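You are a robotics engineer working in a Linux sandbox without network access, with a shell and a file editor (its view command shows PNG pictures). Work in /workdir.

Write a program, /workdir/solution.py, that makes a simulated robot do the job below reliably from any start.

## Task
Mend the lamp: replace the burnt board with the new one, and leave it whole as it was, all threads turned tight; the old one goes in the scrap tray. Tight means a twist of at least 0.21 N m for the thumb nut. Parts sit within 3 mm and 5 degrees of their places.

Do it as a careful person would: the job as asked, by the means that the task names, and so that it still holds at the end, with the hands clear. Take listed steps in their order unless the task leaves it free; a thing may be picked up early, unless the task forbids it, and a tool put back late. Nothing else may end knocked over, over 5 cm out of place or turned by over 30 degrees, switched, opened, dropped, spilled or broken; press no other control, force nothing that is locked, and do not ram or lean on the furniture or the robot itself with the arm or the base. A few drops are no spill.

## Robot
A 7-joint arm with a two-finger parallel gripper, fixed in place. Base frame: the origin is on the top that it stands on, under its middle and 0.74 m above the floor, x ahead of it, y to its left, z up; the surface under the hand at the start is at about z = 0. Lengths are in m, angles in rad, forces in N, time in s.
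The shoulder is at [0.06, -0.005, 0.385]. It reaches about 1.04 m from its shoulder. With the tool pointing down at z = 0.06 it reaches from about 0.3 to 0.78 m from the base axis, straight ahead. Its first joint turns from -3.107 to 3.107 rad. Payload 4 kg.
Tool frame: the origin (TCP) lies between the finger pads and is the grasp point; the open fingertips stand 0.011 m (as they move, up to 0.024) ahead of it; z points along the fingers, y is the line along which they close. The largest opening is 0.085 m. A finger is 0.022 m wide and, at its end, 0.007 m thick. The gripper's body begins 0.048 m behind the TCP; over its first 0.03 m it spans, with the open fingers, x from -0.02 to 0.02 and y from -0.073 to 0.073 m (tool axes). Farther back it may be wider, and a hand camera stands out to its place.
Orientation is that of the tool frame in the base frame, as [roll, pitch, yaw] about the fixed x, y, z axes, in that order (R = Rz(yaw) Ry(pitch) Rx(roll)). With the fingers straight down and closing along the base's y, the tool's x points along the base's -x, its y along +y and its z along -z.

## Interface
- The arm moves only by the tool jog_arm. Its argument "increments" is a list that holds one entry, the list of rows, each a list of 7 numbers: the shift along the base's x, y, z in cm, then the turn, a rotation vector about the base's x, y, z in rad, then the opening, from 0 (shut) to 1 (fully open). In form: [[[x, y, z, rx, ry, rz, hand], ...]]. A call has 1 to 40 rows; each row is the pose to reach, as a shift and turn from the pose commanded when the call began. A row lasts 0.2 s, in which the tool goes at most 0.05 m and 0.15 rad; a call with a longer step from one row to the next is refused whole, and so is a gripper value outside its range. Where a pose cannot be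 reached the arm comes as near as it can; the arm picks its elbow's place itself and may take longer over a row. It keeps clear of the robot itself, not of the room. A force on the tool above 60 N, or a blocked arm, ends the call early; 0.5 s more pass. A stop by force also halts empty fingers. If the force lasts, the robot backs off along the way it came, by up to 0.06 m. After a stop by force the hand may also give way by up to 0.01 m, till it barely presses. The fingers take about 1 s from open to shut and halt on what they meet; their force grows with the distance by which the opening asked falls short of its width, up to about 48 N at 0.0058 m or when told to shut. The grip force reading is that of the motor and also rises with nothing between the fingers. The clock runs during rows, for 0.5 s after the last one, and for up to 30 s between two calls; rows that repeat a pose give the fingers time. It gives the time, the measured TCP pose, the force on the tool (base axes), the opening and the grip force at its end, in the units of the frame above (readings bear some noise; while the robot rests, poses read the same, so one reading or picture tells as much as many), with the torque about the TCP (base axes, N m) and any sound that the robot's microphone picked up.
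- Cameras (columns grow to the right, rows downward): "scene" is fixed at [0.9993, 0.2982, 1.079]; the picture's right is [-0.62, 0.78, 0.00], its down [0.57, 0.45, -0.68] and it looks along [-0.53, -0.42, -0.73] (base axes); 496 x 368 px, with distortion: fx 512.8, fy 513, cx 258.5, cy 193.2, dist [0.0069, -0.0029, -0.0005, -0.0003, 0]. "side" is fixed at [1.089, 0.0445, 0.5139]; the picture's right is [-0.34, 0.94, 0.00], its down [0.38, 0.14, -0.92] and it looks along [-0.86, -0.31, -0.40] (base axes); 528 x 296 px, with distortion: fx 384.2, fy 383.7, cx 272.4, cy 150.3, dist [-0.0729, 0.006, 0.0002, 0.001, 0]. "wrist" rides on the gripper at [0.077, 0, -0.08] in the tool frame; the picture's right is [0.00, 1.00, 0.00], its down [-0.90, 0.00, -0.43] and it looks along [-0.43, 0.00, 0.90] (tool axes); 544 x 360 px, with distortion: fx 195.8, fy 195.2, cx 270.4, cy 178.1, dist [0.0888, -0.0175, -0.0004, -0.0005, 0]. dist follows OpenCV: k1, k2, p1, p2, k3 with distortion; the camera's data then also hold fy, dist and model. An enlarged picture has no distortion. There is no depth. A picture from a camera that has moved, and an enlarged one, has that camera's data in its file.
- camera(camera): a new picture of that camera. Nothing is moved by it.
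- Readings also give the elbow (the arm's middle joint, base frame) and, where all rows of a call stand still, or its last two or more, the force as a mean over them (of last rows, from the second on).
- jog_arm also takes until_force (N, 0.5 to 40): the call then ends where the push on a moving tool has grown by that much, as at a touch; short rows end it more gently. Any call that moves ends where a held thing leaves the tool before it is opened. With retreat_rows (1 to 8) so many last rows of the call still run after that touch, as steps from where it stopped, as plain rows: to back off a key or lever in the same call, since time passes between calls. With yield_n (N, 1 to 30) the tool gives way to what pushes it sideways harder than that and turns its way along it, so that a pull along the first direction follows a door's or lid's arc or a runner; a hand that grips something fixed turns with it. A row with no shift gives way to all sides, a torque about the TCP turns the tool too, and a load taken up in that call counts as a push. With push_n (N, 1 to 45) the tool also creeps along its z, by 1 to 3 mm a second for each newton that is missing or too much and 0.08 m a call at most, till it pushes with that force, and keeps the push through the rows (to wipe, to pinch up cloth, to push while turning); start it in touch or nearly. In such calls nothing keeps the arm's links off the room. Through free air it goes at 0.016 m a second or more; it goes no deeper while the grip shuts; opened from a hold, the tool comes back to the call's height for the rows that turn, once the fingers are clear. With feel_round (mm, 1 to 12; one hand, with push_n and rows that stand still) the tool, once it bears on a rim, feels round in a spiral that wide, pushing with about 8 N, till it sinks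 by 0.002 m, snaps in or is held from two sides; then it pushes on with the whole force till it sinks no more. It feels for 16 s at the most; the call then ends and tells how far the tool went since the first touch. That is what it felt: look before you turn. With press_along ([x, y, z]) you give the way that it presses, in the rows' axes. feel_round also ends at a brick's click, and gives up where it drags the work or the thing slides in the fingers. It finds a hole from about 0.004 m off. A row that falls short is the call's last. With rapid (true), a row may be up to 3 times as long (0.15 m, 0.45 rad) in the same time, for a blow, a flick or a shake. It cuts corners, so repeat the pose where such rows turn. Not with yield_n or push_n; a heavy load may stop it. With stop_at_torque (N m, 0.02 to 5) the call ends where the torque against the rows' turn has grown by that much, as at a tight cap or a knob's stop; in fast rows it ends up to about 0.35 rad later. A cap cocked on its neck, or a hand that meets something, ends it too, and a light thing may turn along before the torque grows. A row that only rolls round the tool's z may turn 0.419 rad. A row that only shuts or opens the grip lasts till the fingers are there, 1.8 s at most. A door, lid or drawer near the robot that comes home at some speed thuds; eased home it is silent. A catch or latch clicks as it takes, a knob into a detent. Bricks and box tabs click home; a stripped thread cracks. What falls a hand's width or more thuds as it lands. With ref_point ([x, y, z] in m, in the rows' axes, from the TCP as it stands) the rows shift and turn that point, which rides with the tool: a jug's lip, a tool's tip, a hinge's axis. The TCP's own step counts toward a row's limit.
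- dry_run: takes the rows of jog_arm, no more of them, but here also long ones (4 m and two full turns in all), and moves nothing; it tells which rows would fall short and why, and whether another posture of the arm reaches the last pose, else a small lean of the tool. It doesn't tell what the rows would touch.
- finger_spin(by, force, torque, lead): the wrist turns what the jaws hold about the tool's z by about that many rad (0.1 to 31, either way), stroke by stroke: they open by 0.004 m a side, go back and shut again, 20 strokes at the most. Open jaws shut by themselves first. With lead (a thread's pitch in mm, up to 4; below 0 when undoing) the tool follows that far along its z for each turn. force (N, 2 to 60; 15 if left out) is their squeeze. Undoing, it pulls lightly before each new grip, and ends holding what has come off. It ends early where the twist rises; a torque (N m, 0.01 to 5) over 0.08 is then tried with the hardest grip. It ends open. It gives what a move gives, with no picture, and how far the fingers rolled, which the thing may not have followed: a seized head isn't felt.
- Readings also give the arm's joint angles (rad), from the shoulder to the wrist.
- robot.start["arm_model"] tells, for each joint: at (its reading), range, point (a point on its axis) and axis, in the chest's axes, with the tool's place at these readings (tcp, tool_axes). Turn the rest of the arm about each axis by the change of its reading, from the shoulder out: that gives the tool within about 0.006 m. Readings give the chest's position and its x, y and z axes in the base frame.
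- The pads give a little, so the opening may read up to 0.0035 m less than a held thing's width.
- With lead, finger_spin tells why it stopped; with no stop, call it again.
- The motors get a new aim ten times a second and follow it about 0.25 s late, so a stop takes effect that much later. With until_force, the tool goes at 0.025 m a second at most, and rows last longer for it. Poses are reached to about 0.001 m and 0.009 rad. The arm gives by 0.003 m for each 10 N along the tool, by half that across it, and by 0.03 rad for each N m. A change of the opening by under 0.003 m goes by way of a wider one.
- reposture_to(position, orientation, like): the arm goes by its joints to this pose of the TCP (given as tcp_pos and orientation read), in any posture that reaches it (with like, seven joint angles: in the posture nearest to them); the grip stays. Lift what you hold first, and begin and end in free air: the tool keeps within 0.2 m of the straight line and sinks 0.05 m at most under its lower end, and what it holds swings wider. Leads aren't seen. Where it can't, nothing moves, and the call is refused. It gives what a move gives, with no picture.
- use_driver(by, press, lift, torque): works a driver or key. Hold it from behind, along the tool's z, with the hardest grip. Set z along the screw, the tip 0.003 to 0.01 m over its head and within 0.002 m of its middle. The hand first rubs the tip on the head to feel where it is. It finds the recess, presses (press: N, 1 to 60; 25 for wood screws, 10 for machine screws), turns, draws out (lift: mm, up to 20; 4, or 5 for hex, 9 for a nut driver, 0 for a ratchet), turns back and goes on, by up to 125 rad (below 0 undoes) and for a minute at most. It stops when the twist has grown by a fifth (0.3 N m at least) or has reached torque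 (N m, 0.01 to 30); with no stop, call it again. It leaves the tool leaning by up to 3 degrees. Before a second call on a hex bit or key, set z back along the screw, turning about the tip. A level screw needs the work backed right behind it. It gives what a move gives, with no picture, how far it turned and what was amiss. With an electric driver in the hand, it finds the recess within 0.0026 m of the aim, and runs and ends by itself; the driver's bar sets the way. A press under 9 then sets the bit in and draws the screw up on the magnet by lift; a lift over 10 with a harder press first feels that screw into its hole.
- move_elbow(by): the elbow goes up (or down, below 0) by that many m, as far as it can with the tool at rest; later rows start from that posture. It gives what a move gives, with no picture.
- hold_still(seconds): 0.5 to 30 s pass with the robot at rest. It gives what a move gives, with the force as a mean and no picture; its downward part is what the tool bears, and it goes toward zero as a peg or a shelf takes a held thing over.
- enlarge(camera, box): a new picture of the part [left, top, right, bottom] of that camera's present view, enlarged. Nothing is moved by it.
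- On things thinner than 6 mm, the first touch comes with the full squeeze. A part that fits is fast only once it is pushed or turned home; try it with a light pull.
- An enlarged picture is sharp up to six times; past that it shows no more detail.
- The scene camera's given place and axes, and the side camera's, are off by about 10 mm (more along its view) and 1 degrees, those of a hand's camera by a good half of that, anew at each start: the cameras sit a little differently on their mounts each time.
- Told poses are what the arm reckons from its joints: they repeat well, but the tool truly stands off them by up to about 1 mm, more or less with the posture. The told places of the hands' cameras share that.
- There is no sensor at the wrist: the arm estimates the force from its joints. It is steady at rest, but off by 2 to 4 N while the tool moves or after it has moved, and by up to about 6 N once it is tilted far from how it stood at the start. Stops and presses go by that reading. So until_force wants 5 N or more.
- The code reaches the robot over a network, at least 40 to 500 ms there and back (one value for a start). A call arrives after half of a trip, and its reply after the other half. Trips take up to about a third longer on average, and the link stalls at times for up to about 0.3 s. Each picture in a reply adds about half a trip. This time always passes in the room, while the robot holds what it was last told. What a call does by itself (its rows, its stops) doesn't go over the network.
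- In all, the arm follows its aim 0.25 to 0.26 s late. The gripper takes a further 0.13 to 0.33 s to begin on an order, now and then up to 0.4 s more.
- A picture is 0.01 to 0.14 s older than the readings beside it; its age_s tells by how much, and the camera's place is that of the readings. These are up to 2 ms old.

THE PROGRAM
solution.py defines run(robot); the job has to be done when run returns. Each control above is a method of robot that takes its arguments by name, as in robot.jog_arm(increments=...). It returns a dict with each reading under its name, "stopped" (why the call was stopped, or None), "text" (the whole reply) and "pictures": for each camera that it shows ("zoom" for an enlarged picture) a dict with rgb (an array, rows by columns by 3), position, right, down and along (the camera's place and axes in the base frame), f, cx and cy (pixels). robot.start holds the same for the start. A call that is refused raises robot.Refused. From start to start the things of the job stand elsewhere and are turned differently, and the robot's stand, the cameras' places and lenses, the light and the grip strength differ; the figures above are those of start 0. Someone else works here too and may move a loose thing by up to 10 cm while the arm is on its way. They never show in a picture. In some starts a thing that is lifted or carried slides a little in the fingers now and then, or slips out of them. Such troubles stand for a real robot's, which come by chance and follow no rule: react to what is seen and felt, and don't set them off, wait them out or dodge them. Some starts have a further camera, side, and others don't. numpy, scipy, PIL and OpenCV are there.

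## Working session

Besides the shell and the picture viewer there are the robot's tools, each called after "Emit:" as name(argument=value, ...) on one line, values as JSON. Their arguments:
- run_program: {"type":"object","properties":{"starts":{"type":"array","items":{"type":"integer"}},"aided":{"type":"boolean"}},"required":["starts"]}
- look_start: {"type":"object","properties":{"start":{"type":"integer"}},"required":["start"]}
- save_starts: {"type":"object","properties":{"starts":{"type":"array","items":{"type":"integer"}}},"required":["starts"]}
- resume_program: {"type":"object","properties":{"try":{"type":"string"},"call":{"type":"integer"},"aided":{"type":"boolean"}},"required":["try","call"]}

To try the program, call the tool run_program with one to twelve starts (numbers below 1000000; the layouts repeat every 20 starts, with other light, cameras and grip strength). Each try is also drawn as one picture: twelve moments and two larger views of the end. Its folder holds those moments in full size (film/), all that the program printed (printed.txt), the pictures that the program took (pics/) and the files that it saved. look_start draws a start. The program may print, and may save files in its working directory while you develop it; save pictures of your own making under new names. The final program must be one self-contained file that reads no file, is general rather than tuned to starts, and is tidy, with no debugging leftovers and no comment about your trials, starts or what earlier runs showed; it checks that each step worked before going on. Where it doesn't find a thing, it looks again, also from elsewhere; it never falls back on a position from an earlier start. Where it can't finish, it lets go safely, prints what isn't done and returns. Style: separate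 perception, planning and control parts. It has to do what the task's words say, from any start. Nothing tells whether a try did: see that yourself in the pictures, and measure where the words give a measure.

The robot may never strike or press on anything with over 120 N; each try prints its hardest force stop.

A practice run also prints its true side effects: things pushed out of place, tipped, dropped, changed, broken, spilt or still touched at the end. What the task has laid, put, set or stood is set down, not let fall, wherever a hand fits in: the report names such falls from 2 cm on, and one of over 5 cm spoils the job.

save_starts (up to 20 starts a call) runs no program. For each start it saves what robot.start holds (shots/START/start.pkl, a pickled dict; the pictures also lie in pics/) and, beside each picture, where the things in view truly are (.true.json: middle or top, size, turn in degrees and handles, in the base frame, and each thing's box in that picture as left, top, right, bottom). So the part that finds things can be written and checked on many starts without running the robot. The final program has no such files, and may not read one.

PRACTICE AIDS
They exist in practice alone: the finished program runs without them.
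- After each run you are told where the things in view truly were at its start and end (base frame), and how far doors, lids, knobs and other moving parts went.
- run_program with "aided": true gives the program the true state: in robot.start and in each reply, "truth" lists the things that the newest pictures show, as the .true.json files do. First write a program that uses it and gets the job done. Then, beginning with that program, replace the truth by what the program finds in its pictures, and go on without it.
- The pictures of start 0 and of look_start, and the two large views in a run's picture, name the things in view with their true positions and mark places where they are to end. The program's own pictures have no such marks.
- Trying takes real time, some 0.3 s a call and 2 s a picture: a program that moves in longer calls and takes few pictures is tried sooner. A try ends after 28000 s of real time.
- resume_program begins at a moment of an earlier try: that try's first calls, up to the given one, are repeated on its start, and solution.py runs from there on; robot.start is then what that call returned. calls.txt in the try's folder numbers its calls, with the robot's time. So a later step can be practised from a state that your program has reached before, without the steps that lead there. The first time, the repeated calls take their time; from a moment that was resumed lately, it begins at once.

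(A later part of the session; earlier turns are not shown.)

```bash
cd /workdir && cat src/00_head.py src/10_models.py
```

```text
"""Mend the UV lamp: take it apart, swap the burnt board for the new one and build it up again.

Perception fits wire models of the parts to the wrist camera's pictures, planning picks grasps,
parking places and paths, control moves the arm, and the job strings the steps together.
Lengths are in metres and angles in radians; a pose is a 4 x 4 matrix in the base frame.
"""
import collections
import contextlib
import functools
import itertools

import cv2
import numpy as np
from scipy import ndimage
from scipy.spatial.transform import Rotation

MM = 0.001
DEG = np.pi / 180
X, Y, Z = np.eye(3)


class Trouble(Exception):
    """A step did not work out and may be tried again."""


class GiveUp(Exception):
    """The job cannot be finished."""


# ======================================================================================
# Geometry
# ======================================================================================

def turn(vector):
    return cv2.Rodrigues(np.asarray(vector, float))[0]


def turn_between(start, end):
    """The rotation vector, in base axes, that takes one pose's axes to another's."""
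    return Rotation.from_matrix(end[:3, :3] @ start[:3, :3].T).as_rotvec()


def pose(position=(0, 0, 0), rotation=np.eye(3)):
    result = np.eye(4)
    result[:3, :3], result[:3, 3] = rotation, position
    return result


def flat_pose(x, y, z, yaw):
    return pose((x, y, z), turn(Z * yaw))


def inverse(p):
    return pose(-p[:3, :3].T @ p[:3, 3], p[:3, :3].T)


def apply(p, points):
    return np.asarray(points) @ p[:3, :3].T + p[:3, 3]


def apply_all(poses, points):
    """The points as each of many poses carries them: poses x points x 3."""
    return np.asarray(points) @ poses[:, :3, :3].transpose(0, 2, 1) + poses[:, None, :3, 3]


def shifted(p, shift):
    return pose(p[:3, 3] + shift, p[:3, :3])


def at_height(p, z):
    return shifted(p, Z * (z - p[2, 3]))


def turned(p, vector, about=None):
    """The pose turned about base axes through a point (its own origin unless given)."""
    about = p[:3, 3] if about is None else np.asarray(about)
    rotation = turn(vector)
    return pose(about + rotation @ (p[:3, 3] - about), rotation @ p[:3, :3])


def moved(p, twist, axes):
    """The pose shifted by twist[:3] and turned on the spot by twist[3:], both in the given axes."""
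    return pose(p[:3, 3] + axes @ twist[:3], turn(axes @ twist[3:6]) @ p[:3, :3])


def unit(vector):
    return np.asarray(vector, float) / max(np.linalg.norm(vector), 1e-12)


def wrap(angle):
    return (angle + np.pi) % (2 * np.pi) - np.pi


def bearing(vector):
    return float(np.arctan2(vector[1], vector[0]))


def heading(angle):
    return np.array([np.cos(angle), np.sin(angle), 0.0])


def angle_between(a, b):
    return float(np.arccos(np.clip(unit(a) @ unit(b), -1, 1)))


def distance(a, b):
    return float(np.linalg.norm(a[:3, 3] - b[:3, 3]))


def box_corners(low, high):
    return np.array(list(itertools.product(*zip(low, high))), float)


def box_points(low, high, step):
    """A lattice that fills a box."""
    axes = [np.linspace(a, b, int(np.ceil(abs(b - a) / step)) + 1) for a, b in zip(low, high)]
    return np.stack(np.meshgrid(*axes, indexing="ij"), -1).reshape(-1, 3)


def hand_pose(position, yaw, lean=0.0):
    """Fingers down, the camera's side towards yaw, the fingertips leaning that way by lean."""
    return pose(position, turn(Z * yaw) @ turn(-Y * lean) @ np.diag([1.0, -1.0, -1.0]))


# ======================================================================================
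# The things: the lamp's parts, the tray and the hand
# ======================================================================================

BASE_HALF, TAB_HALF = np.array([0.105, 0.045, 0.055]), np.array([0.132, 0.014, 0.008])
STUD_X, STUD_TOP = 0.085, 0.115
PIN_X, PIN_TOP = 0.054, 0.063
TRAY_FLOOR, TRAY_WALL = 0.004, 0.006
NUT_HEAD, NUT_NECK = 13.75 * MM, -2 * MM
THREAD_PITCH, THREAD_TURNS = 1 * MM, 6
TIGHT_TORQUE = 0.21
FULL_OPENING = 0.085


class Wires:
    """Points along a thing's edges, each with its tangent and the normals of its two faces."""

    def __init__(self):
        self.rows = np.zeros((0, 4, 3))

    def line(self, start, end, face, other_face):
        start, end = np.asarray(start, float), np.asarray(end, float)
        length = np.linalg.norm(end - start)
        count = max(2, int(length / (6 * MM if length > 0.06 else 2.5 * MM)))
        shares = (np.arange(count) + 1) / (count + 1)
        rows = [(start + s * (end - start), unit(end - start), face, other_face) for s in shares]
        self.rows = np.concatenate([self.rows, rows])
        return self

    def box(self, half):
        for along, a, b in ((X, Y, Z), (Y, Z, X), (Z, X, Y)):
            for i, j in itertools.product((-1, 1), repeat=2):
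                self.line((i * a + j * b - along) * half, (i * a + j * b + along) * half, i * a, j * b)
        return self

    def ring(self, centre, radius, face, count, rim=False):
        """A circle round z: the rim of a cylinder, or else the mouth of a hole."""
        spokes = [heading(a) for a in np.arange(count) * 2 * np.pi / count]
        rows = [(np.add(centre, radius * s), np.cross(Z, s), face, s if rim else face) for s in spokes]
        self.rows = np.concatenate([self.rows, rows])
        return self

    def frame(self, half, face, rim=False):
        """A level rectangle with a corner at half: the rim of a block, or else a line on a face."""
        for out, along in ((X, Y), (-X, Y), (Y, X), (-Y, X)):
            self.line((out - along + Z) * half, (out + along + Z) * half, face, out if rim else face)
        return self


class Shape:
    """A kind of thing, about the middle of its box: x along its length, z up.

    tint is its colour class, found at the points tinted; face is the class of the middle of its top.
    """

    def __init__(self, size, tint, wires, tinted, solids=None, face=None):
        self.size, self.tint, self.wires, self.tinted, self.face = np.array(size), tint, wires.rows, tinted, face
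        self.half = self.size / 2
        self.round = size[0] == size[1]
        self.solids = solids or [box_corners(-self.half, self.half)]
        self.corners = np.concatenate(self.solids)
        self.body = box_points(-self.half, self.half, 0.015)
        self.middle = box_points(self.half * (-0.6, -0.5, 1), self.half * (0.6, 0.5, 1), 0.012)
        fringe = self.half + 0.012
        self.fringe = np.array([fringe[0] * heading(a) for a in np.arange(12) * np.pi / 6]) if self.round else \
            border_points(fringe[0], fringe[1], 0.02)


def border_points(half_x, half_y, step):
    points = box_points((-half_x, -half_y, 0), (half_x, half_y, 0), step)
    return points[np.isclose(np.abs(points[:, :2]), (half_x, half_y)).any(1)]


def end_points(start, end, half_y):
    points = box_points((start, -half_y, 0), (end, half_y, 0), 0.012)
    return np.concatenate([points, -points])


def bar_wires(half, hole_x, hole_radius):
    wires = Wires().box(half)
    for end, face in itertools.product((-1, 1), repeat=2):
        wires.ring((end * hole_x, 0, face * half[2]), hole_radius, face * Z, 10)
    return wires


def frame_shape(thickness, tint, opening_y):
    """A bar with an oblong opening and a hole for each stud."""
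    half = np.array([0.098, 0.024, thickness / 2])
    wires = bar_wires(half, STUD_X, 4 * MM)
    for face in (-1, 1):
        wires.frame((0.06, opening_y, face * half[2]), face * Z)
    return Shape(2 * half, tint, wires, np.concatenate([border_points(0.093, 0.0195, 0.02), end_points(0.07, 0.07, 0.008)]))


def board_shape(face):
    """A copper block with a hole for each pin and the circuit on its top."""
    half = np.array([0.065, 0.018, 0.009])
    wires = bar_wires(half, PIN_X, 3.2 * MM).frame((0.049, 0.016, half[2]), Z)
    return Shape(2 * half, "copper", wires, end_points(0.055, 0.061, 0.012) + 4 * MM * Z, face=face)


def shield_shape():
    """A plate with a skirt down each long side."""
    half, wall = np.array([0.105, 0.029, 0.007]), 4 * MM
    under, inner = half[2] - wall, half[1] - wall
    wires = Wires()
    for s in (-1, 1):
        for z, face in ((half[2], Z), (-half[2], -Z)):
            wires.line((-half[0], s * half[1], z), (half[0], s * half[1], z), face, s * Y)
        for z, face in ((half[2], Z), (under, -Z)):
            wires.line((s * half[0], -inner, z), (s * half[0], inner, z), face, s * X)
            wires.ring((s * STUD_X, 0, z), 4 * MM, face, 10)
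    solids = [box_corners((-half[0], -half[1], under), half)]
    solids += [box_corners((-half[0], s * inner, -half[2]), (half[0], s * half[1], under)) for s in (-1, 1)]
    return Shape(2 * half, "amber", wires, border_points(0.099, 0.022, 0.022) + under * Z, solids)


def nut_shape():
    """A knurled head on a short collar."""
    head, collar, top, neck = NUT_HEAD, 7 * MM, 10 * MM, NUT_NECK
    wires = Wires().ring(top * Z, head, Z, 28, rim=True).ring(neck * Z, head, -Z, 28, rim=True)
    wires.ring(top * Z, 3 * MM, Z, 12).ring(-top * Z, collar, -Z, 16, rim=True)
    spokes = np.array([heading(a) for a in np.arange(8) * np.pi / 4])
    solids = [np.concatenate([spokes * r + Z * z for z in span]) for r, span in ((head, (neck, top)), (collar, (-top, neck)))]
    return Shape((0.028, 0.028, 0.02), "black", wires, solids[0] * (0.75, 0.75, 0.8), solids)


def tray_shape():
    half = np.array([0.095, 0.055, 0.015])
    solids = [box_corners(-half, (half[0], half[1], TRAY_FLOOR - half[2]))]
    for out, along in ((X, Y), (-X, Y), (Y, X), (-Y, X)):
        solids.append(box_corners((out - along - Z) * half - TRAY_WALL * out, (out + along + Z) * half))
    wires = Wires().frame(half, Z, rim=True)
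    return Shape(2 * half, "red", wires, border_points(0.083, 0.043, 0.02) + 8 * MM * Z, solids)


NEW_BOARD, BURNT_BOARD = board_shape("circuit"), board_shape("scorched")
REFLECTOR, WINDOW = frame_shape(0.014, "metal", 0.0115), frame_shape(0.012, "blue", 0.015)
SHIELD, NUT, TRAY = shield_shape(), nut_shape(), tray_shape()

# Height of each part's middle in the lamp as built.
SEAT_HEIGHT = {NEW_BOARD: 0.064, BURNT_BOARD: 0.064, REFLECTOR: 0.080, WINDOW: 0.093, SHIELD: 0.096, NUT: 0.113}

# What stays on the bench when the lamp is apart: base, tabs and studs.
BASE_SOLIDS = [box_corners(half * (-1, -1, 0), half) for half in (BASE_HALF, TAB_HALF)]
BASE_SOLIDS += [box_corners((x - 8 * MM, -8 * MM, 0), (x + 8 * MM, 8 * MM, STUD_TOP)) for x in (-STUD_X, STUD_X)]


class Thing:
    """A loose thing: where it was last seen, its seat in the lamp and its parking spot."""

    def __init__(self, name, shape, place=None, seat=None):
        self.name, self.shape, self.pose, self.seat = name, shape, place, seat
        self.spot, self.handled = None, False

    def solids(self, place=None):
        return [apply(self.pose if place is None else place, solid) for solid in self.shape.solids]


def fingertip_reach(opening):
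    """How far the fingertips stand ahead of the TCP; they swing forward as the fingers close."""
    swing = opening / 0.1143 - 0.094
    return 0.011 + 0.055 * (np.sqrt(1 - swing ** 2) - 0.76)


def finger_solids(opening):
    """Convex pieces, in the tool frame, that cover the fingers and the palm."""
    gap, tip = opening / 2, fingertip_reach(opening)
    solids = [box_corners((-0.02, -0.035, -0.1), (0.02, 0.035, -0.056))]
    for side in (np.array([1, 1, 1]), np.array([1, -1, 1])):
        pad = box_corners((-0.011, gap, tip - 0.04), (0.011, gap + 0.007, tip))
        backing = box_corners((-0.011, gap + 0.004, tip - 0.04), (0.011, gap + 0.014, tip - 0.012))
        joint = box_corners((-0.016, gap + 0.001, tip - 0.055), (0.016, gap + 0.022, tip - 0.043))
        knuckle = box_corners((-0.02, 0.01, -0.1), (0.02, 0.06, -0.075))
        solids += [np.concatenate([pad, backing]) * side, np.concatenate([joint, knuckle]) * side]
    return solids


@functools.lru_cache(None)
def hand_points(opening):
    """Points, in the tool frame, on the parts of the hand that could meet something."""
    gap, tip = opening / 2, fingertip_reach(opening)
    finger = np.concatenate([box_points((-0.011, gap, tip), (0.011, gap + 0.008, tip), 0.011),
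                             box_points((-0.011, gap, tip - 0.026), (0.011, gap + 0.015, tip - 0.013), 0.015),
                             box_points((-0.017, gap, tip - 0.043), (0.017, gap + 0.026, tip - 0.043), 0.017)])
    palm = box_points((-0.02, -0.073, -0.064), (0.02, 0.073, -0.048), 0.02)
    body = [0.046 * heading(a) - depth * Z for a in np.arange(16) * np.pi / 8 for depth in (0.08, 0.095, 0.11, 0.13, 0.15, 0.2, 0.3)]
    camera = box_points((0.06, -0.03, -0.14), (0.105, 0.03, -0.06), 0.03)
    plug = box_points((-0.065, -0.025, -0.15), (-0.065, 0.025, -0.105), 0.025)
    return np.concatenate([finger, finger * (1, -1, 1), palm, body, camera, plug])
```

```bash
cd /workdir && cat src/70_job.py
```

```text
# ======================================================================================
# The job
# ======================================================================================

class Workman:
    """Finds, takes, carries and lays down things, and checks each of these steps."""

    def __init__(self, robot):
        self.robot, self.arm, self.cameras, self.plan = robot, Arm(robot), Cameras(robot), Planner()
        self.held, self.grip = None, None

    # ---- getting about

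    def go(self, goal):
        """Travels to a tool pose: up as far as needed, round, and down."""
        arm, body = self.arm, hand_points(round(self.arm.width, 3))
        if self.held:
            body = np.concatenate([body, apply(self.grip, self.held.shape.body)])
        if arm.error(goal) > 0.01:
            route = self.plan.route(arm.tool, goal, body, self.held)
            arm.follow(route[:1] + route + route[-1:], 0.14 if self.held else 0.2)
        arm.follow([goal], 0.1)

    def look(self):
        """A wrist picture; with an empty hand it also adds to the map."""
        view = self.cameras.wrist(self.arm.width)
        if not self.held and self.plan.lamp is not None:
            self.plan.terrain.carve(view)
        return view

    def look_at(self, target, yaw, away):
        """Goes to look at a point, coming nearer as the map shows room for it."""
        self.arm.set_opening(FULL_OPENING)
        self.arm.raise_elbow()
        view = None
        for _ in range(4):
            goal = self.plan.viewpoint(target, yaw, away)
            if view is not None and np.linalg.norm(goal[:3, 3] - target) > np.linalg.norm(self.arm.tool[:3, 3] - target) - 0.02:
                break
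            self.go(goal)
            view = self.look()
        return view

    def detail(self, thing, view):
        """The view itself, or a close-up for a small thing."""
        return self.cameras.close_up(thing.solids()[0], self.arm.width) if thing.shape.round else view

    # ---- finding things

    def seated(self, thing):
        """Whether a part is in its place in the lamp; a nut may still stand on top of its thread."""
        if thing.seat is None or thing.pose is None:
            return False
        offset = inverse(thing.seat) @ thing.pose
        slack = THREAD_TURNS * THREAD_PITCH if thing.shape.round else 0
        return (np.linalg.norm(offset[:2, 3]) < 2.5 * MM and -3 * MM < offset[2, 3] < slack + 3 * MM
                and offset[2, 2] > np.cos(5 * DEG) and (thing.shape.round or abs(offset[0, 0]) > np.cos(3 * DEG)))

    def accept(self, thing, sighting):
        """Takes a sighting as the thing's pose, keeping its ends as they were."""
        place = sighting.pose
        if thing.pose is not None and place[:3, 0] @ thing.pose[:3, 0] < 0:
            place = place @ pose(rotation=turn(Z * np.pi))
        thing.pose = place
        if rests_on_bench(thing.shape, place):
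            self.plan.terrain.explain(apply(place, thing.shape.corners))

    def elsewhere(self, thing, mapped=True):
        """A test for positions on the bench that no other thing of the same colour accounts for."""
        terrain = self.plan.terrain
        near_bench = ndimage.maximum_filter(terrain.bench, 13)

        def allowed(positions):
            free = terrain.at(near_bench, positions) | (not mapped)
            for other in self.plan.things:
                if other is not thing and other.pose is not None and other.shape.tint == thing.shape.tint:
                    free &= np.linalg.norm(positions - other.pose[:3, 3], axis=1) > 0.017
            return free
        return allowed

    def confirm(self, thing, view):
        level = thing.pose[2, 2] > np.cos(0.2 * DEG) or rests_on_bench(thing.shape, thing.pose)
        on_thread = thing.shape.round and thing.handled and self.seated(thing)
        return confirm(thing.shape, thing.pose, [self.detail(thing, view)], level and not on_thread)

    def viewing_yaw(self, thing):
        centre = thing.pose[:3, 3]
        along = self.plan.lamp[:3, 0] if thing.shape.round else thing.pose[:3, 0]
        return outward(bearing(along), centre)

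    def hunt(self, thing):
        """Searches for a thing: round where it was, then where the fixed cameras point, then all along the bench."""
        def stations():
            if thing.pose is not None:
                yield thing.pose[:3, 3] * (1, 1, 0)
            allowed = self.elsewhere(thing, mapped=False)
            hints = [hint for view in self.cameras.room() for hint in search(thing.shape, [view], allowed=allowed, count=1)]
            yield from (place[:3, 3] for place, score in sorted(hints, key=lambda hint: -hint[1]) if score > 0.45)
            yield from apply(self.plan.lamp, [(x, 0, 0) for x in (0, -0.3, 0.3)])

        for target in stations():
            views = []
            for swing in (-1.3, 0, 1.3):
                with contextlib.suppress(Trouble):
                    views.append(self.look_at(target, azimuth(target) + swing, 0.22))
            sighting = recognise(thing.shape, views, self.elsewhere(thing), anyhow=thing.handled) if views else best_of([])
            if sighting.quality > SURE:
                return self.accept(thing, sighting)
        raise GiveUp(f"the {thing.name} is nowhere to be seen")

    def locate(self, thing):
        """Finds a thing from close by."""
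        for _ in range(3):
            if thing.pose is not None:
                view = self.look_at(thing.pose[:3, 3], self.viewing_yaw(thing), 0.16 if thing.shape is TRAY else 0.1)
                sighting = self.confirm(thing, view)
                if sighting.quality > SURE:
                    return self.accept(thing, sighting)
            self.hunt(thing)
        raise Trouble(f"the {thing.name} cannot be made out")

    # ---- taking and laying down

    def close_on(self, thing):
        self.arm.set_opening(0.0)
        if abs(self.arm.width - lying(thing)[1] + 1 * MM) > 5 * MM:
            raise Trouble(f"the fingers did not close on the {thing.name}")

    def approach(self, thing, tool, opening):
        """Brings the open fingers round a thing, after a last look at it from just above."""
        arm, planned = self.arm, inverse(thing.pose) @ tool
        arm.set_opening(opening)
        self.go(shifted(tool, 0.035 * Z))
        sighting = self.confirm(thing, self.look())
        if sighting.quality < LIKELY:
            raise Trouble(f"the {thing.name} is no longer where it was")
        self.accept(thing, sighting)
        if not thing.handled and self.seated(thing) and not thing.shape.face:
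            thing.seat = flat_pose(*thing.pose[:2, 3], thing.seat[2, 3], bearing(thing.pose[:3, 0]))
        thing.handled = True
        tool = pose(at_height(thing.pose @ planned, tool[2, 3])[:3, 3], tool[:3, :3] if thing.shape.round else (thing.pose @ planned)[:3, :3])
        arm.settle(shifted(tool, 0.03 * Z), 1 * MM)
        if arm.follow([shifted(tool, 1 * MM * Z)], 0.025, until_force=9):
            raise Trouble(f"the fingers met something beside the {thing.name}")
        arm.settle(tool, 0.6 * MM)

    def hold(self, thing):
        self.held, self.grip = thing, inverse(self.arm.tool) @ thing.pose
        self.grip[1, 3] = 0

    def take(self, thing, tool, opening):
        """Grips a thing and lifts it free."""
        on_studs = self.seated(thing) and not thing.shape.face
        self.approach(thing, tool, opening)
        if on_studs and thing.shape.round:
            self.unscrew(thing)
        else:
            self.close_on(thing)
            self.hold(thing)
        bottom = apply(self.arm.tool @ self.grip, thing.shape.corners)[:, 2].min()
        if self.arm.feel(Z * (STUD_TOP + 6 * MM - bottom if on_studs else 0.014), 16):
            raise Trouble(f"the {thing.name} is caught")
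        self.check_grip()

    def check_grip(self):
        """Measures where the held thing sits in the fingers. Returns whether it could be seen."""
        thing, tool = self.held, self.arm.tool
        thing.pose = tool @ self.grip
        if self.arm.width < 0.008:
            raise Trouble(f"the {thing.name} is gone from the fingers")
        sighting = find_in_hand(thing.shape, thing.pose, self.detail(thing, self.look()), tool)
        if sighting.quality > LIKELY:
            thing.pose, self.grip = sighting.pose, inverse(tool) @ sighting.pose
        return sighting.quality > LIKELY

    def let_go(self):
        thing = self.held
        thing.pose = self.arm.tool @ self.grip
        self.arm.set_opening(min(self.arm.width + 0.013, FULL_OPENING))
        self.held = None
        self.arm.shift(0.035 * Z)

    def height_over(self, goal):
        return (self.arm.tool @ self.grip)[2, 3] - goal[2, 3]

    def lay(self, goals):
        """Carries the held thing to the best of the goals and sets it down there."""
        thing = self.held
        goal = self.plan.laying(thing, self.grip, goals, self.plan.surface(thing))[1]
        if goal is None:
            raise Trouble(f"the {thing.name} cannot be set down as it is held")
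        if thing.seat is not None and distance(goal, thing.seat) < 1 * MM:
            return self.insert(goal)
        self.go(shifted(goal, 0.014 * Z) @ inverse(self.grip))
        self.check_grip()
        self.arm.settle(shifted(goal, 0.012 * Z) @ inverse(self.grip), 2.5 * MM)
        if not self.arm.feel(-0.022 * Z) or self.height_over(goal) > 8 * MM:
            raise Trouble(f"the {thing.name} did not come down where it should")
        self.let_go()
        thing.pose = goal

    def insert(self, seat):
        """Threads the held part onto its studs or pins, and lowers it into its seat."""
        arm, thing = self.arm, self.held
        entry = (PIN_TOP if thing.shape.face else STUD_TOP) - seat[2, 3] + thing.shape.half[2]
        home = (THREAD_TURNS * THREAD_PITCH if thing.shape.round else 0) + 2 * MM
        hover = shifted(seat, Z * (entry + 6 * MM))
        for attempt in range(4):
            self.go(hover @ inverse(self.grip))
            if not self.check_grip() and attempt:
                break
            arm.settle(hover @ inverse(self.grip))
            arm.feel(-Z * (self.height_over(seat) - home + 5 * MM))
            if self.height_over(seat) > home and attempt:
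                arm.feel_round(3 * MM)
            if self.height_over(seat) > home:
                arm.feel(-Z * (self.height_over(seat) - home + 5 * MM), 7)
            if self.height_over(seat) <= home:
                self.let_go()
                thing.pose = at_height(seat, thing.pose[2, 3] if thing.shape.round else seat[2, 3])
                return
            arm.shift(Z * (entry + 6 * MM - self.height_over(seat)), 0.04)
        raise Trouble(f"the {thing.name} does not go into its seat")

    def recover(self):
        """Leaves the hand empty and clear after a step that went wrong."""
        arm, thing = self.arm, self.held
        if thing and arm.width > 0.008:
            with contextlib.suppress(Trouble):
                arm.feel(0.02 * Z, 16)
                self.lay(self.plan.parking_goals(thing))
        if self.held:
            with contextlib.suppress(Trouble):
                if arm.width > 0.008:
                    arm.feel(-Z * arm.tool[2, 3])
            thing.pose, self.held = arm.tool @ self.grip, None
        with contextlib.suppress(Trouble):
            arm.set_opening(min(arm.width + 0.013, FULL_OPENING) if arm.width > 0.008 else 0.0)
            arm.shift(0.05 * Z, 0.05)

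    def push_nearer(self, thing):
        push = self.plan.nudge(thing)
        if push is None:
            raise Trouble(f"the {thing.name} is out of reach")
        start, end = push
        self.arm.set_opening(0.0)
        self.go(shifted(start, 0.03 * Z))
        if not self.arm.follow([start], 0.025, until_force=9):
            self.arm.follow([end], 0.025, until_force=20)
        self.arm.shift(0.04 * Z)
        thing.pose = shifted(thing.pose, 0.6 * (end[:3, 3] - start[:3, 3]))

    def bring(self, thing, goals, arrived, limit=np.inf):
        """Moves a thing to one of goals() till arrived(), by way of the bench if no one grasp serves."""
        for _ in range(8):
            try:
                self.locate(thing)
                if arrived():
                    return
                targets = goals()
                grasp = self.plan.taking(thing, targets, limit)
                if grasp is None:
                    targets = self.plan.parking_goals(thing)
                    grasp = self.plan.taking(thing, targets)
                if grasp is None:
                    self.push_nearer(thing)
                else:
                    self.take(thing, *grasp)
                    self.lay(targets)
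            except Trouble as trouble:
                print(f"Trying again: {trouble}.")
                self.recover()
        raise GiveUp(f"the {thing.name} could not be put where it belongs")

    # ---- thumb nuts

    STROKE = 1.85

    def regrip(self, nut, swing):
        """Lets go of a nut on its stud and takes it again, the hand swung that far from outward."""
        arm, centre = self.arm, nut.pose[:3, 3]
        goal = hand_pose(centre + Z * (TIP_GAP + 0.5 * MM - nut.shape.half[2] + fingertip_reach(0.028)), azimuth(centre) + swing)
        arm.set_opening(0.037)
        arm.roll(swing - polar(arm.tool)[3], step=0.4)
        arm.settle(goal, 0.8 * MM)
        self.close_on(nut)

    def stroke(self, nut, angle, **options):
        """Turns the gripped nut, following its thread. Returns whether a stop ended the stroke."""
        before = polar(self.arm.tool)[3]
        room = nut.seat[2, 3] - nut.pose[2, 3]
        stopped = self.arm.roll(angle, max(angle / (2 * np.pi) * THREAD_PITCH, min(room, 0)), **options)
        rise = (polar(self.arm.tool)[3] - before) / (2 * np.pi) * THREAD_PITCH
        nut.pose = shifted(nut.pose, Z * max(rise, min(room, 0)))
        return stopped

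    def unscrew(self, nut):
        """Turns a nut till a light pull finds it free, and ends holding it."""
        for _ in range(2 * THREAD_TURNS + 6):
            self.regrip(nut, -self.STROKE)
            self.stroke(nut, 2 * self.STROKE)
            if nut.pose[2, 3] - nut.seat[2, 3] > (THREAD_TURNS - 0.8) * THREAD_PITCH:
                self.hold(nut)
                if not self.arm.feel(7 * MM * Z):
                    return
                self.held = None
                self.arm.settle(nut.pose @ inverse(self.grip), 1.5 * MM)
        raise Trouble(f"the {nut.name} does not come off")

    def tighten(self, nut):
        """Screws a nut down and returns the twist that it stood, measured on a fresh grip."""
        arm = self.arm
        self.approach(nut, *self.plan.taking(nut, [(0, nut.pose)]))
        for _ in range(2 * THREAD_TURNS + 6):
            self.regrip(nut, self.STROKE)
            if self.stroke(nut, -2 * self.STROKE, step=0.25, stop_at_torque=0.2):
                self.regrip(nut, 0.5)
                resting = arm.moment[2]
                if self.stroke(nut, -1.0, step=0.04, stop_at_torque=1.5 * TIGHT_TORQUE):
                    twist = abs(arm.moment[2] - resting)
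                    arm.set_opening(0.04)
                    arm.shift(0.035 * Z)
                    return twist
        raise Trouble(f"the {nut.name} does not come tight")


class LampJob:
    """The repair, step by step."""

    def __init__(self, robot):
        self.robot, self.man = robot, Workman(robot)
        self.plan = self.man.plan
        self.nuts = [Thing(name, NUT) for name in ("first thumb nut", "second thumb nut")]
        self.covers = [Thing("shield", SHIELD), Thing("window", WINDOW), Thing("reflector", REFLECTOR)]
        self.burnt, self.new = Thing("burnt board", BURNT_BOARD), Thing("new board", NEW_BOARD)
        self.tray = Thing("scrap tray", TRAY)
        self.plan.things = [*self.covers, *self.nuts, self.burnt, self.new, self.tray]

    def steps(self):
        yield "find the lamp", self.find_lamp, ()
        yield "find the new board and the scrap tray", self.find_the_rest, ()
        for thing in self.nuts + self.covers:
            yield f"take off the {thing.name}", self.take_off, (thing,)
        yield "put the burnt board in the scrap tray", self.scrap, ()
        for thing in [self.new] + self.covers[::-1]:
            yield f"fit the {thing.name}", self.fit, (thing,)
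        for nut in self.nuts:
            yield f"screw the {nut.name} tight", self.fasten, (nut,)

    def lamp_hints(self):
        """Where the lamp may be: by the pictures at the start, by new ones, and lastly all round the front."""
        cameras, pictures = self.man.cameras, self.robot.start["pictures"]
        views = [cameras.wrist_view(p, self.man.arm.width) if name == "wrist" else View(p) for name, p in pictures.items()]
        for _ in range(2):
            hints = [hint for view in views for hint in search(SHIELD, [view], SEAT_HEIGHT[SHIELD], count=1)]
            yield from (place[:3, 3] for place, score in sorted(hints, key=lambda hint: -hint[1]) if score > 0.45)
            views = cameras.room()
        yield from (SHOULDER + 0.42 * heading(angle) for angle in (0, 0.6, -0.6))

    def find_lamp(self):
        """Finds the lamp, and calibrates the wrist camera and maps the bench from views round it."""
        man, arm = self.man, self.man.arm
        arm.shift(Z * max(SAFE_HEIGHT + 0.02 - arm.tool[2, 3], 0), 0.15)
        for hint in self.lamp_hints():
            above = from_polar([azimuth(hint), np.clip(radius(hint), 0.3, 0.6), SAFE_HEIGHT, 0, 0, 0, 0])
            arm.reposture(above)
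            views = [man.look()]
            found = search(SHIELD, views, SEAT_HEIGHT[SHIELD], count=1)
            if found and found[0][1] > 0.5 and examine(SHIELD, found[0][0], views, LEVEL).quality > LIKELY:
                break
        else:
            raise GiveUp("the lamp is nowhere to be seen")
        centre = found[0][0][:3, 3]
        along, out = outward(bearing(found[0][0][:3, 0]), centre), azimuth(centre)
        for z, yaw in ((SAFE_HEIGHT, out + 1.5), (0.18, out + 1.5), (0.16, along), (0.18, out - 1.5), (SAFE_HEIGHT, out - 1.5)):
            arm.follow([hand_pose((*centre[:2], z), yaw)], 0.2)
            views.append(man.look())
        lamp, man.cameras.mount_error, support = calibrate(views, flat_pose(*centre[:2], 0, along))
        if support < SURE:
            raise GiveUp("the lamp cannot be measured")
        man.cameras.tone = np.median([view.tone for view in views], axis=0)
        self.plan.lamp = lamp
        for view in views:
            view.pose = view.told @ man.cameras.mount_error
            self.plan.terrain.carve(view)
        self.plan.terrain.explain(apply(lamp, np.concatenate(BASE_SOLIDS)))
        for thing, x in zip([*self.covers, self.burnt, self.new, *self.nuts], (0, 0, 0, 0, 0, STUD_X, -STUD_X)):
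            thing.seat = lamp @ pose((x, 0, SEAT_HEIGHT[thing.shape]))
            thing.pose = None if thing is self.new else thing.seat
        self.survey = views

    def find_the_rest(self):
        """Finds the new board and the tray before anything is taken apart, and sets parking spots aside."""
        for thing in (self.new, self.tray):
            sighting = recognise(thing.shape, self.survey, self.man.elsewhere(thing))
            if sighting.quality > LIKELY:
                self.man.accept(thing, sighting)
            else:
                self.man.hunt(thing)
        for thing in self.covers + self.nuts:
            goals = self.plan.parking_goals(thing, count=1)
            if not goals:
                raise GiveUp(f"there is no room to lay the {thing.name} down")
            thing.spot = goals[0][1]

    def take_off(self, thing):
        self.man.bring(thing, lambda: self.plan.parking_goals(thing), lambda: thing.pose[2, 3] < 0.04)
        thing.spot = None

    def scrap(self):
        def in_tray():
            return np.all(np.abs(apply(inverse(self.tray.pose), self.burnt.solids()[0])) < TRAY.half + (0, 0, 0.01))

        self.man.locate(self.tray)
        self.man.bring(self.burnt, lambda: self.plan.tray_goals(self.burnt, self.tray), in_tray)

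    def fit(self, thing):
        self.man.bring(thing, lambda: self.plan.seat_goals(thing), lambda: self.man.seated(thing), limit=0.4)

    def fasten(self, nut):
        for _ in range(3):
            self.fit(nut)
            try:
                twist = self.man.tighten(nut)
                self.man.locate(nut)
                if self.man.seated(nut) and nut.pose[2, 3] < nut.seat[2, 3] + 2 * MM:
                    return print(f"The {nut.name} is tight at {twist:.2f} N m.")
            except Trouble as trouble:
                print(f"Trying again: {trouble}.")
                self.man.recover()
        raise GiveUp(f"the {nut.name} does not come tight")

    def withdraw(self):
        arm = self.man.arm
        if self.man.held:
            self.man.recover()
        with contextlib.suppress(Trouble):
            arm.set_opening(max(arm.opening, min(arm.width + 0.013, FULL_OPENING)))
            arm.shift(Z * max(0.28 - arm.tool[2, 3], 0), 0.1)


def run(robot):
    job = LampJob(robot)
    steps = list(job.steps())
    for number, (_, action, arguments) in enumerate(steps):
        try:
            action(*arguments)
        except (Trouble, GiveUp) as reason:
            job.withdraw()
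            print(f"Stopped, because {reason}. Not done: {'; '.join(step[0] for step in steps[number:])}.")
            return
    job.withdraw()
    print("The lamp is mended and the burnt board is in the scrap tray.")
```

```bash
cd /workdir && cat src/40_planning.py src/50_control.py src/95_dev.py
```

```text
# ======================================================================================
# Planning: reach, grasps, goals and routes
# ======================================================================================

SHOULDER = np.array([0.06, 0.0, 0.385])
UPPER_ARM, FOREARM, HAND_LENGTH = 0.4208, 0.3143, 0.3095
TIP_GAP = 2.5 * MM
SAFE_HEIGHT = 0.38


def azimuth(point):
    return bearing(np.asarray(point) - SHOULDER)


def radius(point):
    return np.linalg.norm(np.asarray(point)[..., :2] - SHOULDER[:2], axis=-1)


def posture(tool):
    """The joint angles that reach a tool pose with the elbow up, or None if there are none."""
    wrist = tool[:3, 3] - HAND_LENGTH * tool[:3, 2] - SHOULDER
    span, out = np.linalg.norm(wrist), np.linalg.norm(wrist[:2])
    if not 0.255 < span < 0.722 or out < 0.15:
        return None
    bend = np.arccos((span ** 2 - UPPER_ARM ** 2 - FOREARM ** 2) / (2 * UPPER_ARM * FOREARM))
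    lift = np.arctan2(out, wrist[2]) - np.arctan2(FOREARM * np.sin(bend), UPPER_ARM + FOREARM * np.cos(bend))
    hand = (turn(Z * bearing(wrist)) @ turn(Y * (lift + bend))).T @ tool[:3, :3] @ np.diag([-1, -1, 1])
    sign = 1 if hand[0, 2] >= 0 else -1
    twist, pitch = np.arctan2(sign * hand[1, 2], sign * hand[0, 2]), sign * np.arccos(np.clip(hand[2, 2], -1, 1))
    roll = np.arctan2(hand[1, 0] - hand[0, 1], hand[0, 0] + hand[1, 1])
    if abs(pitch) > 1.9 or abs(roll) > 2.3:
        return None
    return [bearing(wrist), lift, 0.0, bend, -twist, pitch, wrap(twist - roll)]


def polar(tool):
    """A tool pose about the first joint: azimuth, radius, height, roll from outward, and tilt."""
    around = azimuth(tool[:3, 3])
    local = turn(-Z * around) @ tool[:3, :3]
    tilt = unit(np.cross(-Z, local[:, 2])) * angle_between(-Z, local[:, 2])
    return np.r_[around, radius(tool[:3, 3]), tool[2, 3], bearing(turn(-tilt) @ local[:, 0]), tilt]


def from_polar(values):
    around, out, z, roll = values[:4]
    rotation = turn(Z * around) @ turn(values[4:]) @ hand_pose((0, 0, 0), roll)[:3, :3]
    return pose(SHOULDER * (1, 1, 0) + out * heading(around) + z * Z, rotation)


def outward(yaw, point):
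    """Of a line's two directions, the one that points away from the robot."""
    return yaw if np.cos(yaw - azimuth(point)) >= 0 else wrap(yaw + np.pi)


def lying(thing):
    """A frame in the thing's middle, x along it and z up as it lies, with its width and half height."""
    axes, half = thing.pose[:3, :3], thing.shape.half
    if thing.shape.round and abs(axes[2, 2]) < 0.7:
        along = axes[:, 2]
        up, width, drop = unit(Z - along * along[2]), 2 * half[0], half[0]
    else:
        along, top = axes[:, 0], 2 if abs(axes[2, 2]) >= abs(axes[2, 1]) else 1
        up, width, drop = axes[:, top] * np.sign(axes[2, top]), 2 * half[3 - top], half[top]
    return pose(thing.pose[:3, 3], np.column_stack([along, np.cross(up, along), up])), width, drop


def grasps(thing):
    """Ways to take a thing across its width, as (cost, tool pose); a plain one from above is cheapest."""
    frame, width, drop = lying(thing)
    reach = fingertip_reach(width)
    standing_nut = thing.shape.round and abs(thing.pose[2, 2]) >= 0.7
    yaws = np.arange(12) * np.pi / 6 if standing_nut else (0, np.pi)
    offsets = [x for x in np.arange(-5, 6) * 0.015 if abs(x) <= max(thing.shape.half[0] - 0.019, 0)]
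    for yaw, offset, lean in itertools.product(yaws, offsets, np.array([0, -10, 10, -20, 20, 28, 36, 44, 52]) * DEG):
        height = TIP_GAP - drop + reach * np.cos(lean) + 0.011 * abs(np.sin(lean))
        tool = frame @ hand_pose(heading(yaw) * (offset - (reach - 6 * MM) * np.sin(lean)) + height * Z, yaw, lean)
        yield 12 * abs(offset) + abs(lean), tool


class Planner:
    """Holds what is known of the workplace and finds room in it."""

    def __init__(self):
        self.terrain, self.lamp, self.things = Terrain(), None, []

    def solids(self, without=None):
        base = [] if self.lamp is None else [apply(self.lamp, solid) for solid in BASE_SOLIDS]
        return base + [s for t in self.things if t is not without and t.pose is not None for s in t.solids()]

    def surface(self, without=None):
        return self.terrain.surface(self.solids(without))

    def headroom(self, surface, points):
        return (points[..., 2] - self.terrain.at(surface, points)).min(-1)

    def fits(self, tool, opening, surface, margin=1 * MM):
        """Whether the hand reaches this pose from a little above and meets nothing there."""
        return (self.headroom(surface, apply(tool, hand_points(opening))) > margin
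                and posture(tool) is not None and posture(shifted(tool, 0.04 * Z)) is not None)

    def opening_for(self, tool, width, surface):
        """The widest approach opening that has room, or None."""
        openings = (min(width + play, FULL_OPENING) for play in (0.022, 0.012))
        return next((opening for opening in openings if self.fits(tool, opening, surface)), None)

    def viewpoint(self, target, yaw, away):
        """A free pose that points at the target from about that far."""
        surface = ndimage.maximum_filter(self.surface(), 5)
        sideways = np.cross(heading(azimuth(target)), Z)
        for extra, lean in itertools.product(np.arange(9) * 0.04, np.array([0, 10, -10, 20, -20, 30, 40, 50]) * DEG):
            rotation = turn(sideways * lean) @ hand_pose((0, 0, 0), yaw)[:3, :3]
            tool = pose(target - (away + extra) * rotation[:, 2], rotation)
            if self.fits(tool, FULL_OPENING, surface, 0.015):
                return tool
        raise Trouble("there is no place to look from")

    def laying(self, thing, grip, goals, surface, limit=np.inf):
        """The cheapest goal at which a thing held at grip (tool frame) can be let go, as (cost, goal)."""
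        best, release = (limit, None), lying(thing)[1] + 0.012
        for cost, goal in goals:
            if cost >= best[0]:
                break
            tool = goal @ inverse(grip)
            cost += 0.1 * abs(polar(tool)[3])
            if cost < best[0] and self.fits(tool, release, surface, -1.5 * MM):
                best = cost, goal
        return best

    def taking(self, thing, goals, limit=np.inf):
        """The cheapest grasp within the cost limit that also serves one of the goals.

        Returns (tool pose, opening), or None.
        """
        surface, width = self.surface(thing), lying(thing)[1]
        options = sorted(((cost + 0.05 * abs(polar(tool)[3]), tool) for cost, tool in grasps(thing) if cost <= limit),
                         key=lambda option: option[0])
        best, best_cost = None, np.inf
        for cost, tool in options:
            opening = cost < best_cost and self.opening_for(tool, width, surface)
            if opening:
                rest, goal = self.laying(thing, inverse(tool) @ thing.pose, goals, surface, best_cost - cost)
                if goal is not None:
                    best, best_cost = (tool, opening), cost + rest
        return best

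    def seat_goals(self, thing):
        turns = np.arange(12) * np.pi / 6 if thing.shape.round else (0, np.pi)
        costs = [0.0 if thing.shape.round or thing.shape.face or not angle else 1.0 for angle in turns]
        return [(cost, turned(thing.seat, Z * angle)) for cost, angle in zip(costs, turns)]

    def tray_goals(self, thing, tray):
        level = TRAY_FLOOR - tray.shape.half[2] + lying(thing)[2]
        attitude = inverse(lying(thing)[0]) @ thing.pose
        goals = [(10 * np.hypot(x, y), tray.pose @ flat_pose(x, y, level, yaw) @ attitude)
                 for x, y, yaw in itertools.product((0, -0.01, 0.01), (0, -0.008, 0.008), (0, np.pi))]
        return sorted(goals, key=lambda goal: goal[0])

    def parking_goals(self, thing, attitude=np.eye(3), count=150):
        """Free places on the bench near the lamp, in easy reach and away from its edge, as (cost, pose)."""
        terrain, shape = self.terrain, thing.shape
        reserved = [s for t in self.things if t is not thing and t.spot is not None for s in t.solids(t.spot)]
        surface = terrain.surface(self.solids(thing) + reserved)
        room = ndimage.distance_transform_edt(terrain.bench & (surface == 0)) * terrain.CELL
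        brink = ndimage.distance_transform_edt(terrain.bench | (terrain.height > 0)) * terrain.CELL
        turns = (0,) if shape.round else np.arange(-2, 4) * np.pi / 6
        level = resting_height(shape, attitude)
        spots = box_points((-0.42, -0.3, level), (0.42, 0.3, level), 0.015)
        places = np.tile(np.eye(4), (len(turns), len(spots), 1, 1))
        places[..., :3, :3] = np.array([turn(Z * angle) @ attitude for angle in turns])[:, None]
        places[..., :3, 3] = spots
        places = self.lamp @ places.reshape(-1, 4, 4)
        outline, centres = apply_all(places, border_points(*shape.half[:2], 0.02)), places[:, :3, 3]
        space = np.minimum(terrain.at(room, outline).min(1), terrain.at(room, centres))
        home = thing.seat[:3, 3]
        crossed = np.mean([terrain.at((surface > 0) & (surface < 0.035), outline + s * (home - centres)[:, None]).mean(1)
                           for s in (0.25, 0.5)], axis=0)
        costs = (2 * np.linalg.norm(centres - home, axis=1) + 0.1 * np.abs(np.repeat(turns, len(spots))) + 0.5 * crossed
                 + 6 * np.maximum(0.055 - space, 0) + 3 * np.maximum(np.abs(radius(centres) - 0.5) - 0.12, 0)
                 + 4 * np.maximum((0.12 if shape.round else 0.06) - terrain.at(brink, outline).min(1), 0))
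        order = [i for i in np.argsort(costs) if space[i] >= 0.032 and 0.28 < radius(centres[i]) < 0.7]
        wide = ndimage.maximum_filter(surface, 5)
        goals = []
        for i in order:
            frame, width, drop = lying(Thing(thing.name, shape, places[i]))
            plain = hand_pose(centres[i] + Z * (0.027 - drop), outward(bearing(frame[:3, 0]), centres[i]))
            if self.fits(plain, min(width + 0.022, FULL_OPENING), wide):
                turnings = np.arange(-3, 3) * np.pi / 3 if shape.round else (0, np.pi)
                goals += [(costs[i], turned(places[i], Z * angle)) for angle in turnings]
            if len(goals) >= count:
                break
        return goals

    def nudge(self, thing):
        """Start and end of a push with shut fingers that brings a far bar nearer, or None."""
        frame, width, _ = lying(thing)
        out = heading(azimuth(frame[:3, 3]))
        side, near = frame[:3, 1] * np.sign(frame[:3, 1] @ out), -frame[:3, 0] * np.sign(frame[:3, 0] @ out)
        surface, others, reach = self.surface(), self.surface(thing), fingertip_reach(0.0)
        for offset, lean, gap in itertools.product((0, 0.015, 0.03, 0.045), np.arange(20, 56, 5) * DEG, np.arange(2, 8) * 0.008):
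            tip = (frame[:3, 3] + offset * near + (width / 2 + gap) * side) * (1, 1, 0) + Z * (4 * MM + 0.011 * np.sin(lean))
            start = hand_pose(tip, azimuth(tip), lean) @ pose(-reach * Z)
            end = shifted(start, -(gap + 0.07) * side)
            if self.fits(start, 0.0, surface) and self.fits(end, 0.0, others):
                return start, end
        return None

    def route(self, start, end, body, carried=None):
        """Waypoints round the first joint that keep the body's points (tool frame) over everything.

        A carried thing is kept low and over the bench.
        """
        surface = ndimage.maximum_filter(self.surface(carried), 7)
        first, last = polar(start), polar(end)
        count = 3 + int(distance(start, end) / 0.012 + np.abs(last - first)[3:].sum() / 0.1)
        shares, stride = np.linspace(0, 1, count)[:, None], 2 if carried else 3
        options = []
        for bulge in np.array([0, 1, -1, 2, -2, 3.5, -3.5]) * min(0.04, distance(start, end) / 5):
            steps = first + shares * (last - first)
            steps[:, 1] += bulge * np.sin(np.pi * shares[:, 0])
            if carried:
                steps[:, 2] = min(first[2], last[2])
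            points = apply_all(np.array([from_polar(step) for step in steps]), body)
            needed = steps[:, 2] + (0.012 if carried else 0.014) - self.headroom(surface, points)
            steps[:, 2] = np.maximum(steps[:, 2], ndimage.maximum_filter1d(needed, 2 * stride + 1))
            poses = [from_polar(step) for step in steps]
            cost = steps[:, 2].max() + steps[:, 2].mean() + 0.3 * abs(bulge) + np.mean([posture(p) is None for p in poses])
            if carried:
                cost += 1 - self.terrain.at(self.terrain.bench, np.array(poses)[:, :3, 3]).mean()
            options.append((cost, poses))
        poses = min(options, key=lambda option: option[0])[1]
        return poses[:-1:stride] + poses[-1:]


# ======================================================================================
# Control
# ======================================================================================

class Arm:
    """Moves the arm through poses and keeps its latest readings."""

    ROW_TIME, MOST_ROWS = 0.2, 38

    def __init__(self, robot):
        self.robot = robot
        self.read(robot.start)
        self.opening = min(self.width, FULL_OPENING)

    def read(self, reply):
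        self.tool = pose(reply["tcp_pos"], Rotation.from_euler("xyz", reply["orientation"]).as_matrix())
        self.width, self.joints = reply["gripper_width"], np.array(reply["joint angles"])
        self.force, self.moment = np.array(reply["force"]), np.array(reply["moment"])
        return reply["stopped"]

    def jog(self, twists, **options):
        """Runs rows of (shift, turn) from the commanded pose. Returns whether a stop asked for came."""
        rows = [[*(100 * float(v) for v in t[:3]), *(float(v) for v in t[3:]), float(self.opening / FULL_OPENING)] for t in twists]
        try:
            stopped = self.read(self.robot.jog_arm(increments=[rows], **options))
        except self.robot.Refused as refusal:
            raise Trouble(f"a move was refused: {refusal}")
        if stopped and "left the tool" in stopped:
            raise Trouble("the thing slipped out of the fingers")
        if stopped and not options:
            raise Trouble(f"the arm was stopped: {stopped}")
        return bool(stopped)

    def follow(self, poses, speed=0.15, **options):
        """Goes through the poses in straight steps; the last row is repeated so that the arm is at rest."""
        steps, previous = [], self.tool
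        for goal in poses:
            shift, swing = goal[:3, 3] - previous[:3, 3], turn_between(previous, goal)
            count = int(max(np.linalg.norm(shift) / (speed * self.ROW_TIME), np.linalg.norm(swing) / 0.125)) + 1
            steps += [moved(previous, np.r_[shift, swing] * (k + 1) / count, np.eye(3)) for k in range(count)]
            previous = goal
        while steps:
            twists = [np.r_[step[:3, 3] - self.tool[:3, 3], turn_between(self.tool, step)] for step in steps[:self.MOST_ROWS]]
            count = next((k for k, twist in enumerate(twists) if k and np.linalg.norm(twist[3:]) > 2.8), len(twists))
            if np.linalg.norm(twists[0][:3]) > 0.048 or np.linalg.norm(twists[0][3:]) > 0.148:
                raise Trouble("the arm fell short of its path")
            if self.jog(twists[:count] + [twists[count - 1]], **options):
                return True
            steps = steps[count:]
        return False

    def error(self, goal):
        """How far the tool is off a pose, as the shift of a point a bar's half length from the TCP."""
        return distance(self.tool, goal) + 0.08 * np.linalg.norm(turn_between(self.tool, goal))

    def settle(self, goal, tolerance=0.4 * MM):
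        for _ in range(3):
            if self.error(goal) > tolerance:
                self.follow([goal], 0.08)
        if self.error(goal) > 5 * MM:
            raise Trouble("the arm does not reach its aim")

    def shift(self, vector, speed=0.08, **options):
        return self.follow([shifted(self.tool, vector)], speed, **options)

    def feel(self, vector, force=6.0):
        """Moves slowly till the tool meets something. Returns whether it did."""
        return self.shift(vector, 0.02, until_force=force)

    def set_opening(self, opening):
        if abs(opening - self.opening) > 1e-4:
            self.opening = opening
            self.jog([np.zeros(6)] * 2)

    def roll(self, angle, rise=0.0, step=0.3, **options):
        """Turns about the upright through the TCP, anticlockwise from above."""
        count = int(abs(angle) / step) + 1
        return self.jog([np.r_[0, 0, rise, 0, 0, angle] * (k + 1) / count for k in range(count)], **options)

    def feel_round(self, width):
        """Spirals the held part on what it bears on till it sinks."""
        self.jog([np.zeros(6)] * 3, push_n=10, feel_round=width / MM, press_along=[0, 0, -1])

    def reposture(self, goal):
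        angles = Rotation.from_matrix(goal[:3, :3]).as_euler("xyz")
        try:
            self.read(self.robot.reposture_to(position=goal[:3, 3].tolist(), orientation=angles.tolist(),
                                              like=[float(q) for q in posture(goal)]))
        except self.robot.Refused as refusal:
            raise Trouble(f"the arm cannot change its posture: {refusal}")

    def raise_elbow(self):
        """Turning the hand swings the elbow aside little by little; this brings it back up."""
        upright = posture(self.tool)
        if upright and abs(self.joints[2] + 0.45 * polar(self.tool)[3]) > 0.6:
            with contextlib.suppress(self.robot.Refused):
                self.read(self.robot.move_elbow(by=float(0.9 * UPPER_ARM * (np.cos(upright[1]) - np.cos(self.joints[1])))))




import pickle, time, traceback, os
np.set_printoptions(precision=4, suppress=True, linewidth=200)
_S = dict(n=0, t=0.0, truth=None, log=[], job=None)
def _d(p):
    return 'None' if p is None else '(%.1f %.1f %.1f y%.1f t%.1f)' % (*(p[:3, 3] * 1000), bearing(p[:3, 0]) / DEG, angle_between(p[:3, 2], Z) / DEG)
def _say(*a): print('[%d %.0fs]' % (_S['n'], _S['t']), *a)
class _Proxy:
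    def __init__(s, r): s._r = r; s.start = r.start; s.Refused = r.Refused
    def __getattr__(s, name):
        f = getattr(s._r, name)
        def call(**k):
            _S['n'] += 1
            r = f(**k); _S['t'] = r.get('t', _S['t'])
            if r.get('truth'): _S['truth'] = r['truth']
            extra = [l[:160] for l in r['text'].split('\n') if any(w in l for w in ('sound', 'heard', 'out of reach', 'fell short', 'microphone'))]
            if r.get('stopped') or extra: _say('   ', name, {a: b for a, b in k.items() if a != 'increments'}, (r.get('stopped') or '')[:90], extra, 'z%.1f' % (r['tcp_pos'][2] * 1000), 'F', r['force'], 'Mz', r['moment'][2], 'w', r['gripper_width'])
            return r
        return call
def _true(shape, p):
    names = {NEW_BOARD: 'board', BURNT_BOARD: 'burnt board', REFLECTOR: 'reflector', WINDOW: 'lamp window', SHIELD: 'amber shield', NUT: 'thumb nut', TRAY: '-'}
    c = [t for t in _S['truth'] or [] if t['name'] == names[shape]]
    if not c or p is None: return ''
    t = min(c, key=lambda t: np.linalg.norm(t['centre'] - p[:3, 3]))
    return 'err %s yaw %.1f true tilt %s' % (np.round((p[:3, 3] - t['centre']) * 1000, 1), (bearing(p[:3, 0]) / DEG - t['yaw'] + 90) % 180 - 90, t.get('tilt'))
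def _name(shape): return [k for k, v in globals().items() if v is shape][0]
def _wrapf(name):
    f = globals()[name]
    def g(shape, *a, **k):
        r = f(shape, *a, **k)
        _say('  ', name, _name(shape), _d(r.pose), 'q%.2f' % r.quality, _true(shape, r.pose), ('from ' + _d(a[0])) if name != 'recognise' else '')
        _S['log'].append((_S['n'], name, _name(shape), a[0] if name != 'recognise' else None, r.pose, r.quality, _S['job'].man.arm.width, _S['truth']))
        return r
    globals()[name] = g
for _n in ('confirm', 'recognise', 'find_in_hand'): _wrapf(_n)
def _wrapm(cls, name, after=None):
    f = getattr(cls, name)
    def g(self, *a, **k):
        if name != 'check_grip': _say(name, *[x.name if isinstance(x, Thing) else _d(x) if isinstance(x, np.ndarray) and x.shape == (4, 4) else round(x, 3) if isinstance(x, float) else '' for x in a], 'q', _S['job'].man.arm.joints.round(1))
        r = f(self, *a, **k)
        if after: _say('   ->', after(self, r))
        return r
    setattr(cls, name, g)
for _n in ('hunt', 'take', 'insert', 'recover', 'push_nearer', 'unscrew', 'tighten'): _wrapm(Workman, _n)
_wrapm(Workman, 'check_grip', lambda s, r: 'grip x%.1f y%.1f z%.1f pitch %.1f w%.4f' % (*(s.grip[:3, 3] * 1000), np.degrees(np.arctan2(s.grip[0, 2], -s.grip[2, 2])), s.arm.width))
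_wrapm(LampJob, 'find_lamp', lambda s, r: (_d(s.plan.lamp), _true(SHIELD, s.covers[0].pose), (s.man.cameras.mount_error[:3, 3] * 1000).round(1), (Rotation.from_matrix(s.man.cameras.mount_error[:3, :3]).as_rotvec() / DEG).round(2), s.man.cameras.tone))
_wrapm(LampJob, 'find_the_rest', lambda s, r: [(t.name[:8], _d(inverse(s.plan.lamp) @ (t.pose if t.spot is None else t.spot))) for t in s.plan.things if t is not s.burnt])
_init = LampJob.__init__
def _init2(self, robot): _init(self, robot); _S['job'] = self
LampJob.__init__ = _init2
def _dump():
    j = _S['job']; t = j.plan.terrain
    pickle.dump(dict(log=_S['log'], err=j.man.cameras.mount_error, tone=j.man.cameras.tone, lamp=j.plan.lamp, height=t.height.astype(np.float16), bench=t.bench, things=[(x.name, x.pose, x.seat, x.spot) for x in j.plan.things]), open('state.pkl', 'wb'))
_run = run
def run(robot):
    t0 = time.time()
    try: _run(_Proxy(robot))
    except Exception: traceback.print_exc(); print(traceback.format_exc())
    _dump(); _say('end; real %.0f s' % (time.time() - t0))
```

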